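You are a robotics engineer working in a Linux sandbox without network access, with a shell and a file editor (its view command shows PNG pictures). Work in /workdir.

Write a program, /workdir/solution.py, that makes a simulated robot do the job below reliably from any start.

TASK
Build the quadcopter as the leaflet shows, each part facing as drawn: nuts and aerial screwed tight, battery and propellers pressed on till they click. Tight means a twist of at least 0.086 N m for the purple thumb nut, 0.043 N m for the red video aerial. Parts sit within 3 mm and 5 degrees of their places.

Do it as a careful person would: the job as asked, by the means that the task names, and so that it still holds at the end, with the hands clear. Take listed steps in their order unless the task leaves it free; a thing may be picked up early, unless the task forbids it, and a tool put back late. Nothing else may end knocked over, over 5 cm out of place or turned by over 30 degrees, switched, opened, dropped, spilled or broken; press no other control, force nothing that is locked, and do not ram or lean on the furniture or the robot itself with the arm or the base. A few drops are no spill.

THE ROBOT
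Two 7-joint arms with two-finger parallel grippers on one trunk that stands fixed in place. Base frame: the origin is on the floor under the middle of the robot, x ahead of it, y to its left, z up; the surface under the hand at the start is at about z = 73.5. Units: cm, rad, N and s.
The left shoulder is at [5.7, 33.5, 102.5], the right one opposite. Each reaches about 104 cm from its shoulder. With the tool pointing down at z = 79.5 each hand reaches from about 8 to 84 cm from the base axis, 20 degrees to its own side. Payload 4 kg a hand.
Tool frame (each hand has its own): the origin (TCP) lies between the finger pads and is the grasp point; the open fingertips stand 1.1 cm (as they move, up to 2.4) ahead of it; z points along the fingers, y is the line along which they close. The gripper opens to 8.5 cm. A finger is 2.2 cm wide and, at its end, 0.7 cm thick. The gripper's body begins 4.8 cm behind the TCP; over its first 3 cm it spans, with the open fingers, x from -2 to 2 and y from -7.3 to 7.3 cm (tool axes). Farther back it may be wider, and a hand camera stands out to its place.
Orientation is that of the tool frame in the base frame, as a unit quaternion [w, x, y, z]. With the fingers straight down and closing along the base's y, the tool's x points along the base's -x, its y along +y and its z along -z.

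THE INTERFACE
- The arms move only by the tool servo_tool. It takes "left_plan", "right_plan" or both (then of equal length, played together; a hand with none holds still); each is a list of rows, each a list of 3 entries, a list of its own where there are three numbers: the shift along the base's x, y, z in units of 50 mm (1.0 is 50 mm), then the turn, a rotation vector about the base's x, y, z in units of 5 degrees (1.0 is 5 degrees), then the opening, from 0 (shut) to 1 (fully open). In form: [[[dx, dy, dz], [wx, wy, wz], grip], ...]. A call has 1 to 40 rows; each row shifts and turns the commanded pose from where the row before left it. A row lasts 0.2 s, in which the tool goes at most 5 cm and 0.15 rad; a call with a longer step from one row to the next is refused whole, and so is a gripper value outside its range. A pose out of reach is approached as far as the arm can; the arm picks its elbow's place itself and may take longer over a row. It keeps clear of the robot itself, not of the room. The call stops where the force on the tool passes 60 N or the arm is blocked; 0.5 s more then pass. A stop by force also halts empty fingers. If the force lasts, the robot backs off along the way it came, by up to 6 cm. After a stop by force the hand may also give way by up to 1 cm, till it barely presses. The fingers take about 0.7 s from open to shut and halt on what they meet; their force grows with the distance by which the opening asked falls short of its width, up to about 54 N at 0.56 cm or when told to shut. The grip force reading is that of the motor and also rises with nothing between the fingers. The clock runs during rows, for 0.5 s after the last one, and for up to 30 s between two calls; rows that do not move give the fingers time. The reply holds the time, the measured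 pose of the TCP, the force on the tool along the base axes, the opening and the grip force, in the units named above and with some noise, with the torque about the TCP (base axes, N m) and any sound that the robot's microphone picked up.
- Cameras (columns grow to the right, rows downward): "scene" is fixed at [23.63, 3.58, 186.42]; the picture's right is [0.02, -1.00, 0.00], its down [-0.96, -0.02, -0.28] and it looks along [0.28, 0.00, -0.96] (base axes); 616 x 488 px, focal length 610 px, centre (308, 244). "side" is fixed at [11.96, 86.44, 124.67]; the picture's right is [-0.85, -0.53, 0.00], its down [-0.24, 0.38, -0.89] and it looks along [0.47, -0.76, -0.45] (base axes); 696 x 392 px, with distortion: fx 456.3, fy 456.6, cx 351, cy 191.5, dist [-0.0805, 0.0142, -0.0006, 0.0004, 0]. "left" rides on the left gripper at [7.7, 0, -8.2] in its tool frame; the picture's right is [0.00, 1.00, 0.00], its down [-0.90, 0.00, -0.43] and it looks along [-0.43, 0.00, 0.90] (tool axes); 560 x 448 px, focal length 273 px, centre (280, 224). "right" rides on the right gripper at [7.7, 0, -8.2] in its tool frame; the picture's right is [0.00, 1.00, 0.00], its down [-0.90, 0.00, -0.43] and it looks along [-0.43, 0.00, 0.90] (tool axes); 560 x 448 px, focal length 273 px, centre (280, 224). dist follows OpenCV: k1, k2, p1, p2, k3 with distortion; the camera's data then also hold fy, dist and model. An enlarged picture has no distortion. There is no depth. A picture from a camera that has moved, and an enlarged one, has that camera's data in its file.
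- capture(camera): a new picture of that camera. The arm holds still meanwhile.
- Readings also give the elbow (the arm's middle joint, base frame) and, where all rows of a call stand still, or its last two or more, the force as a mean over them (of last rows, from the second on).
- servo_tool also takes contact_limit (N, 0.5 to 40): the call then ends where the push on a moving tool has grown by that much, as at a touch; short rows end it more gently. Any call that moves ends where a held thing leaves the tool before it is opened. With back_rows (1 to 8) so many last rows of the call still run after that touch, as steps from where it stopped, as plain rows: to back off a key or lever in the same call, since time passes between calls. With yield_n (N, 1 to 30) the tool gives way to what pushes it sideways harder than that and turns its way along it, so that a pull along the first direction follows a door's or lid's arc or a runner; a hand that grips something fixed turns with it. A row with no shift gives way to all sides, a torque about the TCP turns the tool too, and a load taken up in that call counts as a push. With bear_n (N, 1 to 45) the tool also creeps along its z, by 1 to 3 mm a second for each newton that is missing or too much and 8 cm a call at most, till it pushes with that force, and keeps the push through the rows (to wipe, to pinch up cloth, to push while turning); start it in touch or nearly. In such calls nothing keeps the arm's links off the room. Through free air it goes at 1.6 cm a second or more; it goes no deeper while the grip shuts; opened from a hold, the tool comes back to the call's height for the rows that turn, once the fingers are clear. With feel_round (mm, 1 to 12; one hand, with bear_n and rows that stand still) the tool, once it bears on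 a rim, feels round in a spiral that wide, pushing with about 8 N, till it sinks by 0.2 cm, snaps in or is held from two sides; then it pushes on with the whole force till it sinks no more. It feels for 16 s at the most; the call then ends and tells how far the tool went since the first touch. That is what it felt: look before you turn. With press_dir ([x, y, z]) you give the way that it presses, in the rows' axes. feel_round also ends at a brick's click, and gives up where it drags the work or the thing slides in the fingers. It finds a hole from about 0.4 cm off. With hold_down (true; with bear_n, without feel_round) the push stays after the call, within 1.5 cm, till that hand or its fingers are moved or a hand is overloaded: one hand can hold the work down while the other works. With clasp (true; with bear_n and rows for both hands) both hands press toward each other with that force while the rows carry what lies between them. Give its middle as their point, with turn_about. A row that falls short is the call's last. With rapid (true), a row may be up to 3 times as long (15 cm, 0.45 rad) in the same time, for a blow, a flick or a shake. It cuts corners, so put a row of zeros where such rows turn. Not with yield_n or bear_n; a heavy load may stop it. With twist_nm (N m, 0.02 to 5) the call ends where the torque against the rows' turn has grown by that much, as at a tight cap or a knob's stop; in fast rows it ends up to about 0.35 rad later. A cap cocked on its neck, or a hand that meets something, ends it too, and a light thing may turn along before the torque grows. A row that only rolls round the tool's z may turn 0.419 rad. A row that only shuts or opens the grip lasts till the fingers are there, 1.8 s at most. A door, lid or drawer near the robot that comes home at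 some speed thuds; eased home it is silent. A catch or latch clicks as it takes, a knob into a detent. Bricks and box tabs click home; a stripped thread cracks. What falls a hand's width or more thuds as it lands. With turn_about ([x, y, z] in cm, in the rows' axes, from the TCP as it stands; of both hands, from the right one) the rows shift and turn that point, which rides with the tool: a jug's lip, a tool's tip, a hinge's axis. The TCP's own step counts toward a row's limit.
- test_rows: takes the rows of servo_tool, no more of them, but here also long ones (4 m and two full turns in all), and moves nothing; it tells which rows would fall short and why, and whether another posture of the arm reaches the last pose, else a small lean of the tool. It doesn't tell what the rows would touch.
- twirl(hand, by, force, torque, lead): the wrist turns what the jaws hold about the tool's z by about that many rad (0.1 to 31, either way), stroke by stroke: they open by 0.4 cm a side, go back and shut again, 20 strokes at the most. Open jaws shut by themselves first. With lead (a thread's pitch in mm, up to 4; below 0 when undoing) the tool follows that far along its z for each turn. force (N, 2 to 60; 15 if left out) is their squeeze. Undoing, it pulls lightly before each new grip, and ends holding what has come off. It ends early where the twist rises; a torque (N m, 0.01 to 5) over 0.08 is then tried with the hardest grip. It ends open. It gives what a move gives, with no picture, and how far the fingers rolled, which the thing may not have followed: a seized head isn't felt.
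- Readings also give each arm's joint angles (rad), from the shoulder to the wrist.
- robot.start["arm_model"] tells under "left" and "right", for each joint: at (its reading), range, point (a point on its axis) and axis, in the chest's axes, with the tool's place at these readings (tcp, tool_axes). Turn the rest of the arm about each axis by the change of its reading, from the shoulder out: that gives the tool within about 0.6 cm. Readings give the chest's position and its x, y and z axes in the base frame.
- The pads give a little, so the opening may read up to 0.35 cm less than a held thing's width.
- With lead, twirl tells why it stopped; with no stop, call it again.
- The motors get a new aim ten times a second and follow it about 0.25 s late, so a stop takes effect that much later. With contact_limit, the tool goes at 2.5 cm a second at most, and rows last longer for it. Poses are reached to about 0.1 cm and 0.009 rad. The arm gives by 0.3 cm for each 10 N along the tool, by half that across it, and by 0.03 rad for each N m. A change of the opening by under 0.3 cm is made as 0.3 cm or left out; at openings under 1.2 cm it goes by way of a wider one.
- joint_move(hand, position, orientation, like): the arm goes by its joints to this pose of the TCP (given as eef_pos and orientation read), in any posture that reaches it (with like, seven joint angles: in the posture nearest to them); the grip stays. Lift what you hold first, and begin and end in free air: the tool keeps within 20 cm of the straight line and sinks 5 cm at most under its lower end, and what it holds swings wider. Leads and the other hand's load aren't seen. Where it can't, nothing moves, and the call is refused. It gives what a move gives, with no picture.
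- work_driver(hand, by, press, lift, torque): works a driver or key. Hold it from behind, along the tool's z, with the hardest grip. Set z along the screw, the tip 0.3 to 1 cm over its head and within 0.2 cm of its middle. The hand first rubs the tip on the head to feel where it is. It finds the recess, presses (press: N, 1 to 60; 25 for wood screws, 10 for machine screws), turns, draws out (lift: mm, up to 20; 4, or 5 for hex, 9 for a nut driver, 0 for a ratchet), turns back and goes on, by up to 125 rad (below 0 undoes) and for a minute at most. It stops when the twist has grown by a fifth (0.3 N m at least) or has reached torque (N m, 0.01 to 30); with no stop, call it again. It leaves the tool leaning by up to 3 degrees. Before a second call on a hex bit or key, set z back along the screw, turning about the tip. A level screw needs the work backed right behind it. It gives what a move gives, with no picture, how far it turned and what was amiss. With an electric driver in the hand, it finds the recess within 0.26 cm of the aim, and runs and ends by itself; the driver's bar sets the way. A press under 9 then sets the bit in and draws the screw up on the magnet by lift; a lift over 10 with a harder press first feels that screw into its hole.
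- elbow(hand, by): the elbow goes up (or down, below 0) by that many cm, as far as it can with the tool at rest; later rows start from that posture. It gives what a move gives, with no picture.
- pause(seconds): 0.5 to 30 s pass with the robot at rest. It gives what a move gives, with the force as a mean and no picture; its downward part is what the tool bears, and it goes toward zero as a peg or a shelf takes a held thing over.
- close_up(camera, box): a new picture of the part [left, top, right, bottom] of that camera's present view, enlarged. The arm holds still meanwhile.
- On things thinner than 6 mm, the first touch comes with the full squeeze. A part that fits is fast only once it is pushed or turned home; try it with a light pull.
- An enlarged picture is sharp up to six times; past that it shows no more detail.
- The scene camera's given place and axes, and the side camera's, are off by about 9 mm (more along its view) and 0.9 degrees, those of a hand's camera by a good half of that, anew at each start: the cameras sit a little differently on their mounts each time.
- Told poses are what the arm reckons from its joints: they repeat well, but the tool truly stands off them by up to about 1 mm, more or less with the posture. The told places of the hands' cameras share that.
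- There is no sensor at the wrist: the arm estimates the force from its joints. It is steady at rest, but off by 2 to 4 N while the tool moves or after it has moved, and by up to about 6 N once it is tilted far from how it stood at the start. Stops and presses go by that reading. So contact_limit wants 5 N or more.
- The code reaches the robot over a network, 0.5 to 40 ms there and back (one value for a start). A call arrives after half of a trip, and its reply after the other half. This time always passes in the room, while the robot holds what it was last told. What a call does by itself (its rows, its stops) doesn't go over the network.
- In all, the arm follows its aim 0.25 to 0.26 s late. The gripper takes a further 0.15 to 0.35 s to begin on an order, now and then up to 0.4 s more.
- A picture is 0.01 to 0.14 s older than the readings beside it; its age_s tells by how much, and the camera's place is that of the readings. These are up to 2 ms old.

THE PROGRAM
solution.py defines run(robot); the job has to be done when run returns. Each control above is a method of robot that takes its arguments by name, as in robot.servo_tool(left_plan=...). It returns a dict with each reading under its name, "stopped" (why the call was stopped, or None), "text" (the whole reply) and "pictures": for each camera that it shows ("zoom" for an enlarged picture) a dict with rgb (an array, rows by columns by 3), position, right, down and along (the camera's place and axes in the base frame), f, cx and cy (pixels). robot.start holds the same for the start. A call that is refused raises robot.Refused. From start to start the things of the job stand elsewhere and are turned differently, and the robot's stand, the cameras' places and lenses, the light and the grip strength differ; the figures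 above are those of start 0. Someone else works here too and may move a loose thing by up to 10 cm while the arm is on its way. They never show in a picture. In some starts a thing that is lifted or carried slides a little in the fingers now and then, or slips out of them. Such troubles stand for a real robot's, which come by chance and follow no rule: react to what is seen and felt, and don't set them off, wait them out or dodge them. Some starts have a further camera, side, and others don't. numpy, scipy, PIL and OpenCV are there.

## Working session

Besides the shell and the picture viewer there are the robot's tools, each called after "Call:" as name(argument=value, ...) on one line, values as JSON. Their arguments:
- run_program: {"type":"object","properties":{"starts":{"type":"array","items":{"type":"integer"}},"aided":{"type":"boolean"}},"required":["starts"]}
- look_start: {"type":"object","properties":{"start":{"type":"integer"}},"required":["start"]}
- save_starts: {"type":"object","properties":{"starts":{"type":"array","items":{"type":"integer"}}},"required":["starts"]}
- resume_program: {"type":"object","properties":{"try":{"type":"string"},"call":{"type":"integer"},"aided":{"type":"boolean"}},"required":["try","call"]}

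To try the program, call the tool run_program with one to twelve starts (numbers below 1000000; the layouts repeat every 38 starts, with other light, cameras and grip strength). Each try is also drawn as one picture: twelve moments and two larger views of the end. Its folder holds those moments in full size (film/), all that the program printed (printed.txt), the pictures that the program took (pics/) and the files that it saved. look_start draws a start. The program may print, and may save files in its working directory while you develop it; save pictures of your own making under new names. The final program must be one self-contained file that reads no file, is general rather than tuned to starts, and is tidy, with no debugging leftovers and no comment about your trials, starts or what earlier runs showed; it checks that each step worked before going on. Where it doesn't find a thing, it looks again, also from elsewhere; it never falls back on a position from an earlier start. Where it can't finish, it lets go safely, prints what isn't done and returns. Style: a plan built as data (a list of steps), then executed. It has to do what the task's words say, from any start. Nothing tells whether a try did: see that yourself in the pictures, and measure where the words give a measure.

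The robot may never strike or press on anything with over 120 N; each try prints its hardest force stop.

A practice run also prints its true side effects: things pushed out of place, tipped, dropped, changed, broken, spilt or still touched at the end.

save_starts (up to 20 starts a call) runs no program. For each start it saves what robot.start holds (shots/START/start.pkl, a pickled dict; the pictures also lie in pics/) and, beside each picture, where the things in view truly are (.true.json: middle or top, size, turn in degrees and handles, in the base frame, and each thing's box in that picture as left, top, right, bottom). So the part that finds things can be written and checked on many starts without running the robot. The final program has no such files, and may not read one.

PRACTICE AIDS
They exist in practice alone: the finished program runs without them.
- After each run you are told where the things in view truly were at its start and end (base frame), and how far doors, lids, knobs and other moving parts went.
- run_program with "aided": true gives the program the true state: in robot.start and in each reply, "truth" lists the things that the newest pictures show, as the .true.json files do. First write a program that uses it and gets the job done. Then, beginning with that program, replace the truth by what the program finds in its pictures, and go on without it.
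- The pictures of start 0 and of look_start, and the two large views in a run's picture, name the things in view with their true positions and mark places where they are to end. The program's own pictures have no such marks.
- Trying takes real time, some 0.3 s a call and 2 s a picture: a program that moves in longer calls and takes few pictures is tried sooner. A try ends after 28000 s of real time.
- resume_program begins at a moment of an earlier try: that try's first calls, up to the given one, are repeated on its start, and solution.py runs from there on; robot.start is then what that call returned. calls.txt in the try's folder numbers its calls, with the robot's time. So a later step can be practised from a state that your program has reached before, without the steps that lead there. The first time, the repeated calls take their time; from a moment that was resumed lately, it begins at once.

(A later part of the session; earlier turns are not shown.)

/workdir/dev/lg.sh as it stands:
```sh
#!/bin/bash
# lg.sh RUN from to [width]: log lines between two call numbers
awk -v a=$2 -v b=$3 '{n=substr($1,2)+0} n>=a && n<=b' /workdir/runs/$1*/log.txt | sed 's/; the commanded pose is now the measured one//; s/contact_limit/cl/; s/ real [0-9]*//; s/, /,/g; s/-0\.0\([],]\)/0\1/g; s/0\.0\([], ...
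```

Call:
resume_program(try="013_start0", call=260)

```text
start 0: the program ran to its end; ended at 533 s after 93 calls; force stops 0; side effects: none; picture: runs/021_start0/film.png
truly, at the start (base frame, cm): drone bottom plate middle [61.5, -3.2, 76.2], turned -95.0 degrees; blue motor driver board middle [43.8, 8.5, 74.1], turned 43.0 degrees; purple flight controller middle [44.7, -13.0, 74.1], turned 179.0 degrees; small drone camera middle [43.8, -5.0, 74.8], turned -30.0 degrees; drone top plate middle [52.3, 39.5, 74.1], turned -50.0 degrees; red motor arm middle [56.1, 9.8, 76.0], turned -51.0 degrees; red motor arm middle [67.6, 8.4, 76.0], turned -177.0 degrees; white motor arm middle [79.9, 35.4, 76.0], turned 51.0 degrees; white motor arm middle [59.0, 22.4, 76.0], turned -5.0 degrees; purple thumb nut middle [39.8, 34.3, 74.4], turned -135.0 degrees; purple thumb nut middle [49.4, 26.7, 74.4], turned -142.0 degrees; purple thumb nut middle [67.6, 52.0, 74.4], turned -59.0 degrees; purple thumb nut middle [46.1, 20.9, 74.4], turned -92.0 degrees; red video aerial middle [48.0, 46.7, 74.3], turned -57.0 degrees; grey flight battery middle [77.0, -5.1, 75.0], turned 29.0 degrees; yellow propeller middle [46.3, -26.8, 74.6], turned 5.0 degrees
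truly, at the end (base frame, cm): drone bottom plate middle [54.1, -1.5, 76.2], turned -142.0 degrees; blue motor driver board middle [54.6, -2.3, 75.0], turned -142.0 degrees; small drone camera middle [49.8, 3.9, 75.7], turned -142.0 degrees; drone top plate middle [54.0, -1.5, 78.1], turned -142.0 degrees; red motor arm middle [55.1, 7.3, 76.0], turned 85.0 degrees; red motor arm middle [45.2, -0.6, 76.0], turned 175.0 degrees; white motor arm middle [63.1, -2.7, 76.0], turned -7.0 degrees; white motor arm middle [53.0, -10.6, 76.0], turned -98.0 degrees; purple thumb nut middle [39.8, 34.3, 74.4], turned -135.0 degrees; purple thumb nut middle [49.4, 26.7, 74.4], turned -142.0 degrees; purple thumb nut middle [67.6, 52.0, 74.4], turned -59.0 degrees; purple thumb nut middle [46.1, 20.9, 74.4], turned -92.0 degrees; red video aerial middle [48.0, 46.7, 74.3], turned -57.0 degrees; grey flight battery middle [54.1, -1.6, 79.3], turned -142.0 degrees; yellow propeller middle [56.7, 9.9, 78.8], turned -34.0 degrees; blue propeller middle [50.7, -41.8, 74.6], turned -14.0 degrees
battery left 0.24 3.47
10 8.4 0.22 None [] 
15 12.3 0.14 None ['heard: snap'] ['stopped', 'text', 'time', 'heard', 'pictures']
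20 18.5 0.13 None [] 
25 24.2 0.13 None [] 
30 28.7 0.13 None [] 
35 33.4 0.13 None [] 
40 38.1 0.12 None [] 
45 44.3 0.11 None [] 
   inspect battery [-0.01 -0.    0.13] 0.2 -0.3 0.82
front left propeller left 0.9 1.36
10 10.8 0.89 None [] 
15 16.5 0.89 None [] 
20 20.5 0.89 None [] 
25 25.7 0.89 None [] 
30 31.0 0.86 None [] 
35 34.9 0.85 None [] 
40 40.2 0.84 None [] 
45 45.6 0.85 None [] 
   inspect front left propeller [-0.24  0.12  0.1 ] 0.5 0.1 0.04
front right propeller left 0.22 1.36
10 10.2 0.21 None [] 
15 14.3 0.21 None [] 
20 20.8 0.21 None [] 
25 24.7 0.2 None [] 
30 29.8 0.19 None [] 
35 34.8 0.18 None [] 
40 39.6 0.2 None [] 
45 44.8 0.07 None ['heard: snap'] ['stopped', 'text', 'time', 'heard', 'pictures']
   inspect front right propeller [-0.02 -0.02  0.06] 0.5 1.1 0.87
```

```bash
cd /workdir; grep -n "front left propeller" runs/021_start0/log.txt | head; dev/lg.sh 021 283 325 150 | grep -v "bear_n"
```

```text
64:[299] > fetch front left propeller real 77
77:[307] > line_up right front left propeller  real 87
109:[327] > inspect right front left propeller blue propeller[42.7, 0.9, 79.6]  real 147
113:[328] STATE front left propeller
[283]   fit#283 measure_host drone score 0.87 n585 d[0.03,-0.03,0] rot[0,0,0]
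[283]   fit#283 measure_host top plate score 0.87 n526 d[-0.01,0,0.01] rot[0,0,0]
[283]   fit#283 measure_load battery score 0.84 n723 d[0.03,-0.01,0.04] rot[0.2,0,0.1]
[284] l 1  t447 p[54.07,-1.74,82.56] e[0.1,-0.01,0.06] w3.47 F[0.7,-1.2,-2.4]
[285]   fit#285 measure_host drone score 0.87 n568 d[-0.02,0.01,0] rot[0,0,0]
[285]   fit#285 measure_host top plate score 0.89 n514 d[0,0,0.01] rot[0,0,0]
[285]   fit#285 measure_load battery score 0.86 n723 d[0.01,-0.01,0.01] rot[-0.1,0,0]
[286] l 1  t448 p[53.95,-1.72,82.42] e[0.07,0.02,0.01] w3.47 F[0.6,-0.1,-2.0]
[287]   fit#287 measure_host drone score 0.87 n564 d[0.03,-0.02,0] rot[0,0,0]
[287]   fit#287 measure_host top plate score 0.89 n515 d[0,0,0.01] rot[0,0,0]
[287]   fit#287 measure_load battery score 0.87 n718 d[0,0,0] rot[0,0,-0.1]
[287] > lower left 
[288] l 7 {'cl': 8} t450 p[54.0,-1.81,81.36] e[0.07,-0.01,0.3] w3.47 F[0.2,-0.6,4.0]
[288] < lower 0.242
[288] STATE lowered
[297] l 1  t464 p[54.05,-1.79,81.24] e[-0.02,0.04,0.01] w4.21 F[0.7,-1.0,-1.2]
[298] l 3  t465 p[53.89,-1.77,82.84] e[-0.14,0.02,-2.89] w4.21 F[1.6,1.1,-1.8]
[298] > inspect left battery battery[54.1,-1.9,79.2] 
[299]   fit#299 measure_host drone score 0.84 n575 d[0.04,-0.03,0] rot[0,0,-0.1]
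[299]   fit#299 measure_host top plate score 0.80 n593 d[-0.01,0,0.01] rot[0,0,0]
[299]   fit#299 inspect battery score 0.82 n775 d[0.01,-0.01,0.13] rot[0.2,-0.1,-0.3]
[299] STATE battery
[299] > fetch front left propeller
[299] > take blue propeller[61.4,-20.1,74.6] right lean0 open2.9 cost0.02
[300] l 20  t470 p[38.12,54.06,105.38] e[-0.02,0.08,-3.01] w4.21 F[0.6,-0.9,-0.9]
[301] r 16  t474 p[60.16,-20.95,81.17] e[0,0,0] w3.89 F[-0.1,-0.6,0.9]
[301] > spot right blue propeller[61.4,-20.1,74.6]
[302]   fit#302 spot blue propeller score 0.92 n887 d[-0.16,-0.05,0] rot[0,0,0.1]
[302] < spot 1.0
[303] r 2  t476 p[60.05,-21.12,79.19] e[0.02,-0.05,-0.01] w2.88 F[0.8,0.9,2.3]
[304] r 1 {'cl': 8} t477 p[59.98,-21.11,76.69] e[-0.02,-0.08,-0.02] w2.88 F[-0.8,-0.8,2.4]
[305] r 1  t479 p[60.02,-21.07,76.77] e[0.02,-0.04,0.06] w1.36 F[0.6,-0.8,4.4]
[306]   fit#306 take blue propeller score 0.06 n698 d[-0.03,0.2,0] rot[0,0,1.3]
[307] r 1  t479 p[59.96,-21.11,78.2] e[-0.03,-0.09,0] w1.36 F[1.4,0.1,0.6]
[307] < take 1.0
[307] > line_up right front left propeller 
[308] r 12  t483 p[41.62,-0.79,82.76] e[-0.09,-0.09,0] w1.36 F[1.5,-1.3,3.1]
[309]   fit#309 measure_host drone score 0.84 n285 d[0.12,-0.11,0] rot[0,0,0.1]
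[309]   fit#309 measure_host red arm score 0.90 n629 d[0.02,0,0] rot[0,0,0]
[309]   fit#309 measure_load blue propeller score 0.06 n666 d[-0.07,0.05,0] rot[0,0.1,0.3]
[310] r 1  t484 p[41.99,-0.94,82.14] e[0.03,-0.05,0.04] w1.36 F[-1.3,-0.6,2.5]
[311]   fit#311 measure_host drone score 0.81 n310 d[-0.04,-0.01,0] rot[0,0,0]
[311]   fit#311 measure_host red arm score 0.87 n666 d[0.01,0,0] rot[0,0,0]
[311]   fit#311 measure_load blue propeller score 0.08 n675 d[-0.05,0.06,0] rot[0,0.2,0.6]
[312] r 1  t485 p[41.85,-1.09,82.07] e[0.01,-0.08,0.02] w1.36 F[1.0,0.1,1.7]
[313]   fit#313 measure_host drone score 0.80 n321 d[-0.03,-0.03,0] rot[0,0,-0.2]
[313]   fit#313 measure_host red arm score 0.87 n656 d[0.01,0,0] rot[0,0,0.1]
[313]   fit#313 measure_load blue propeller score 0.09 n675 d[-0.03,0.09,0] rot[-0.1,0.1,0.6]
[314] r 1  t486 p[41.85,-1.13,82.14] e[-0.02,-0.04,0.07] w1.36 F[0.5,-0.2,1.7]
[315]   fit#315 measure_host drone score 0.82 n304 d[0,0,0] rot[0,0,0]
[315]   fit#315 measure_host red arm score 0.87 n665 d[0,0,0] rot[0,0,0]
[315]   fit#315 measure_load blue propeller score 0.14 n683 d[-0.04,0.07,0] rot[-0.1,0.2,1.1]
[316] r 1  t487 p[41.94,-1.29,82.07] e[0.01,-0.07,0.07] w1.36 F[1.0,0,2.0]
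[316] > lower right 
[317] r 7 {'cl': 8} t488 p[41.88,-1.21,81.77] e[0,0,0] w1.36 F[0.5,-0.3,2.1] stopped in row 6 (right hand): the force on the tool changed by as much a
[317] < lower 0.898
[317] STATE lowered
```

```bash
cd /workdir; python3 dev/show.py 021 299 302 306 315 328 328r
```

```text
(no output)
```

View /workdir/dev/m.png

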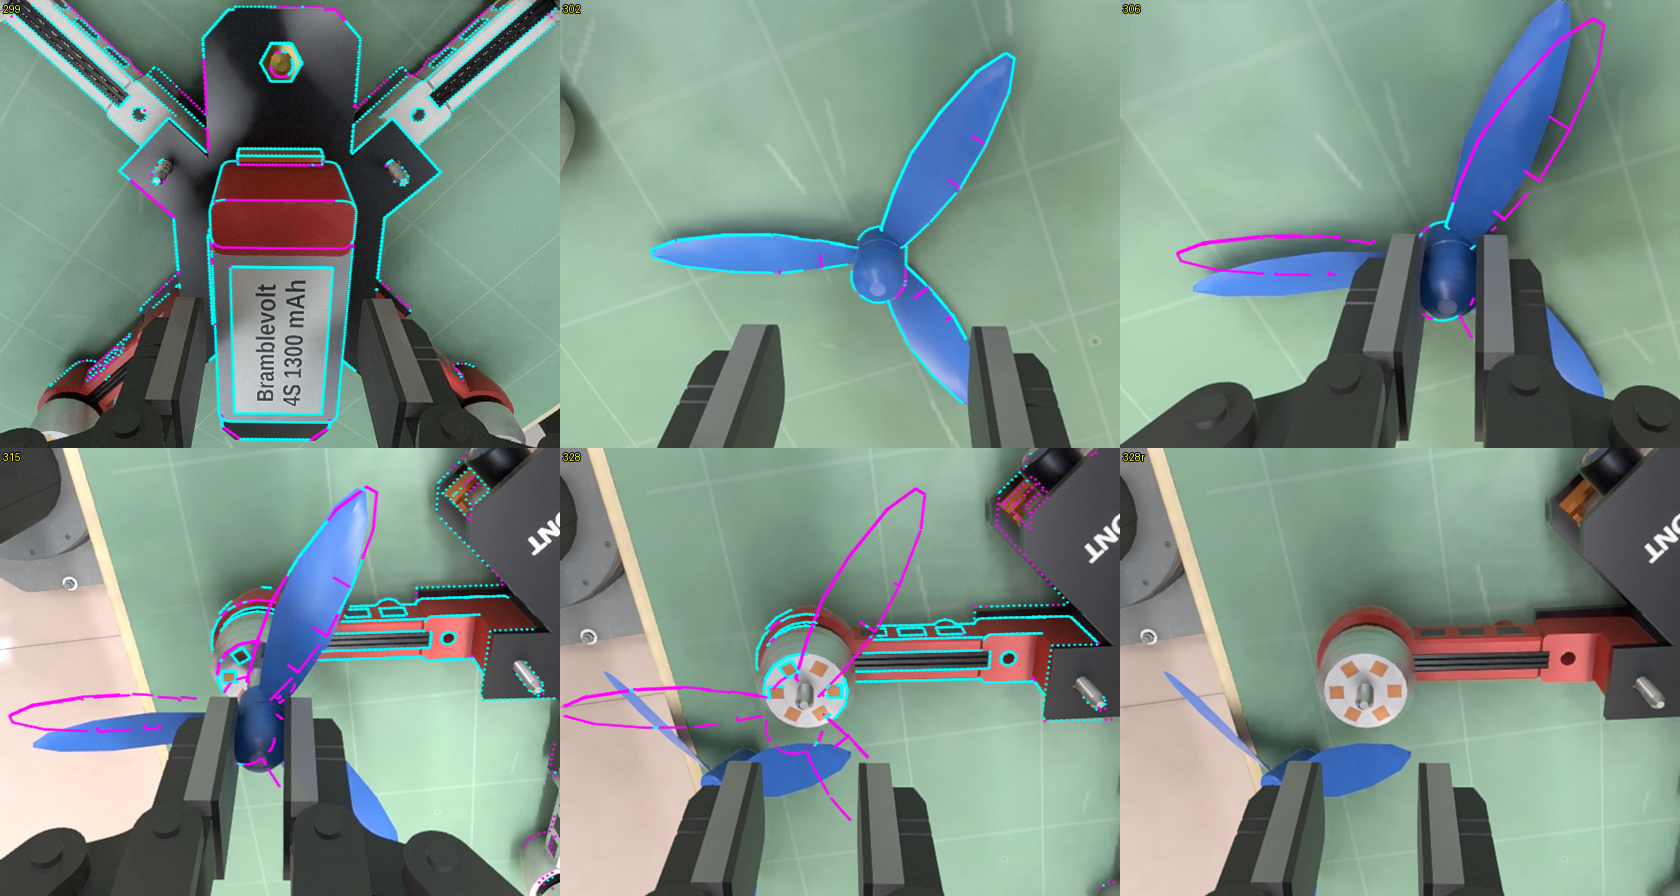

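```bash
cd /workdir
dev/lg.sh 021 289 298 200;  dev/lg.sh 021 324 354 150 | grep -v "fit#" | tail -32
```

```text
[289] l 4 {'bear_n': 10} t452 p[54.01,-1.83,81.34] e[0,0,0] w3.47 F[-0.6,0.5,8.4]
[290] l 4 {'bear_n': 15} t453 p[54.02,-1.79,81.26] e[0,0,0] w3.47 F[-2.7,1.8,12.3] heard: snap
[291] l 4 {'bear_n': 20} t454 p[54.02,-1.8,81.25] e[0,0,0] w3.47 F[-4.6,3.3,18.5]
[292] l 4 {'bear_n': 25} t456 p[54.03,-1.8,81.25] e[0,0,0] w3.47 F[-4.9,4.3,24.2]
[293] l 4 {'bear_n': 30} t457 p[54.04,-1.81,81.25] e[0,0,0] w3.47 F[-6.3,5.3,28.7]
[294] l 4 {'bear_n': 35} t458 p[54.05,-1.81,81.25] e[0,0,0] w3.47 F[-7.8,6.5,33.4]
[295] l 4 {'bear_n': 40} t460 p[54.06,-1.82,81.24] e[0,0,0] w3.47 F[-9.4,7.8,38.1]
[296] l 4 {'bear_n': 45} t461 p[54.07,-1.83,81.23] e[0,0,0] w3.47 F[-11.5,9.7,44.3]
[297] l 1  t464 p[54.05,-1.79,81.24] e[-0.02,0.04,0.01] w4.21 F[0.7,-1.0,-1.2]
[298] l 3  t465 p[53.89,-1.77,82.84] e[-0.14,0.02,-2.89] w4.21 F[1.6,1.1,-1.8]
[298] > inspect left battery battery[54.1,-1.9,79.2] 
[327] > inspect right front left propeller blue propeller[42.7,0.9,79.6] 
[328] STATE front left propeller
[328] > fetch front right propeller
[328] > take yellow propeller[46.5,-26.9,74.6] right lean0 open2.9 cost0.14
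[329] r 11  t506 p[45.04,-27.12,81.16] e[-0.04,-0.49,-2.37] w3.91 F[0.9,-1.2,1.2]
[329] > spot right yellow propeller[46.5,-26.9,74.6]
[330] < spot 1.0
[331] r 2  t507 p[44.8,-26.98,79.17] e[-0.13,-0.36,-2.4] w2.92 F[0.3,-0.4,1.3]
[332] r 1 {'cl': 8} t509 p[44.93,-27.13,76.65] e[-0.09,-0.39,-2.45] w2.92 F[0.6,-1.5,3.5]
[333] r 1  t510 p[44.91,-27.15,76.73] e[-0.11,-0.41,-2.37] w1.36 F[1.3,-1.1,3.9]
[335] r 1  t511 p[44.92,-27.1,78.22] e[-0.09,-0.36,-2.4] w1.36 F[1.2,-1.4,1.2]
[335] < take 1.0
[335] > line_up right front right propeller 
[336] r 16  t515 p[55.8,10.27,82.76] e[-0.18,-0.33,-2.39] w1.36 F[0.6,-0.9,0.5]
[338] r 1  t516 p[55.54,10.36,82.14] e[-0.13,-0.4,-2.34] w1.36 F[1.6,-0.2,1.5]
[340] r 1  t517 p[55.47,10.49,82.05] e[-0.1,-0.38,-2.39] w1.36 F[0.5,-1.0,1.0]
[341] > lower right 
[342] r 7 {'cl': 8} t519 p[55.47,10.52,81.13] e[-0.09,-0.33,-2.13] w1.36 F[0.7,-1.2,6.2]
[342] < lower 0.219
[342] STATE lowered
[343] r 4 {'bear_n': 10} t521 p[55.48,10.54,81.12] e[0,0,0] w1.36 F[-0.2,-2.4,10.2]
[344] r 4 {'bear_n': 15} t522 p[55.48,10.55,81.12] e[0,0,0] w1.36 F[0.3,-1.7,14.3]
[345] r 4 {'bear_n': 20} t523 p[55.54,10.52,81.12] e[0,0,0] w1.36 F[-1.8,-3.8,20.8]
[346] r 4 {'bear_n': 25} t525 p[55.59,10.53,81.11] e[0,0,0] w1.36 F[-2.1,-4.5,24.7]
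[347] r 4 {'bear_n': 30} t526 p[55.65,10.58,81.1] e[0,0,0] w1.36 F[-3.2,-5.8,29.8]
[348] r 4 {'bear_n': 35} t527 p[55.69,10.6,81.09] e[0,0,0] w1.36 F[-3.4,-6.8,34.8]
[349] r 4 {'bear_n': 40} t529 p[55.8,10.65,81.11] e[0,0,0] w1.36 F[-4.5,-6.9,39.6]
[350] r 4 {'bear_n': 45} t530 p[55.88,10.7,80.98] e[0,0,0] w1.36 F[-5.2,-7.6,44.8] heard: snap
[351] r 1  t532 p[55.84,10.67,81.04] e[-0.04,-0.03,0.06] w2.12 F[-0.5,1.2,2.6]
[352] r 3  t533 p[55.28,10.41,82.21] e[-0.52,-0.28,-3.27] w2.12 F[-0.8,-0.8,1.1]
[352] > inspect right front right propeller yellow propeller[57.1,9.8,78.8] 
[353] STATE front right propeller
```

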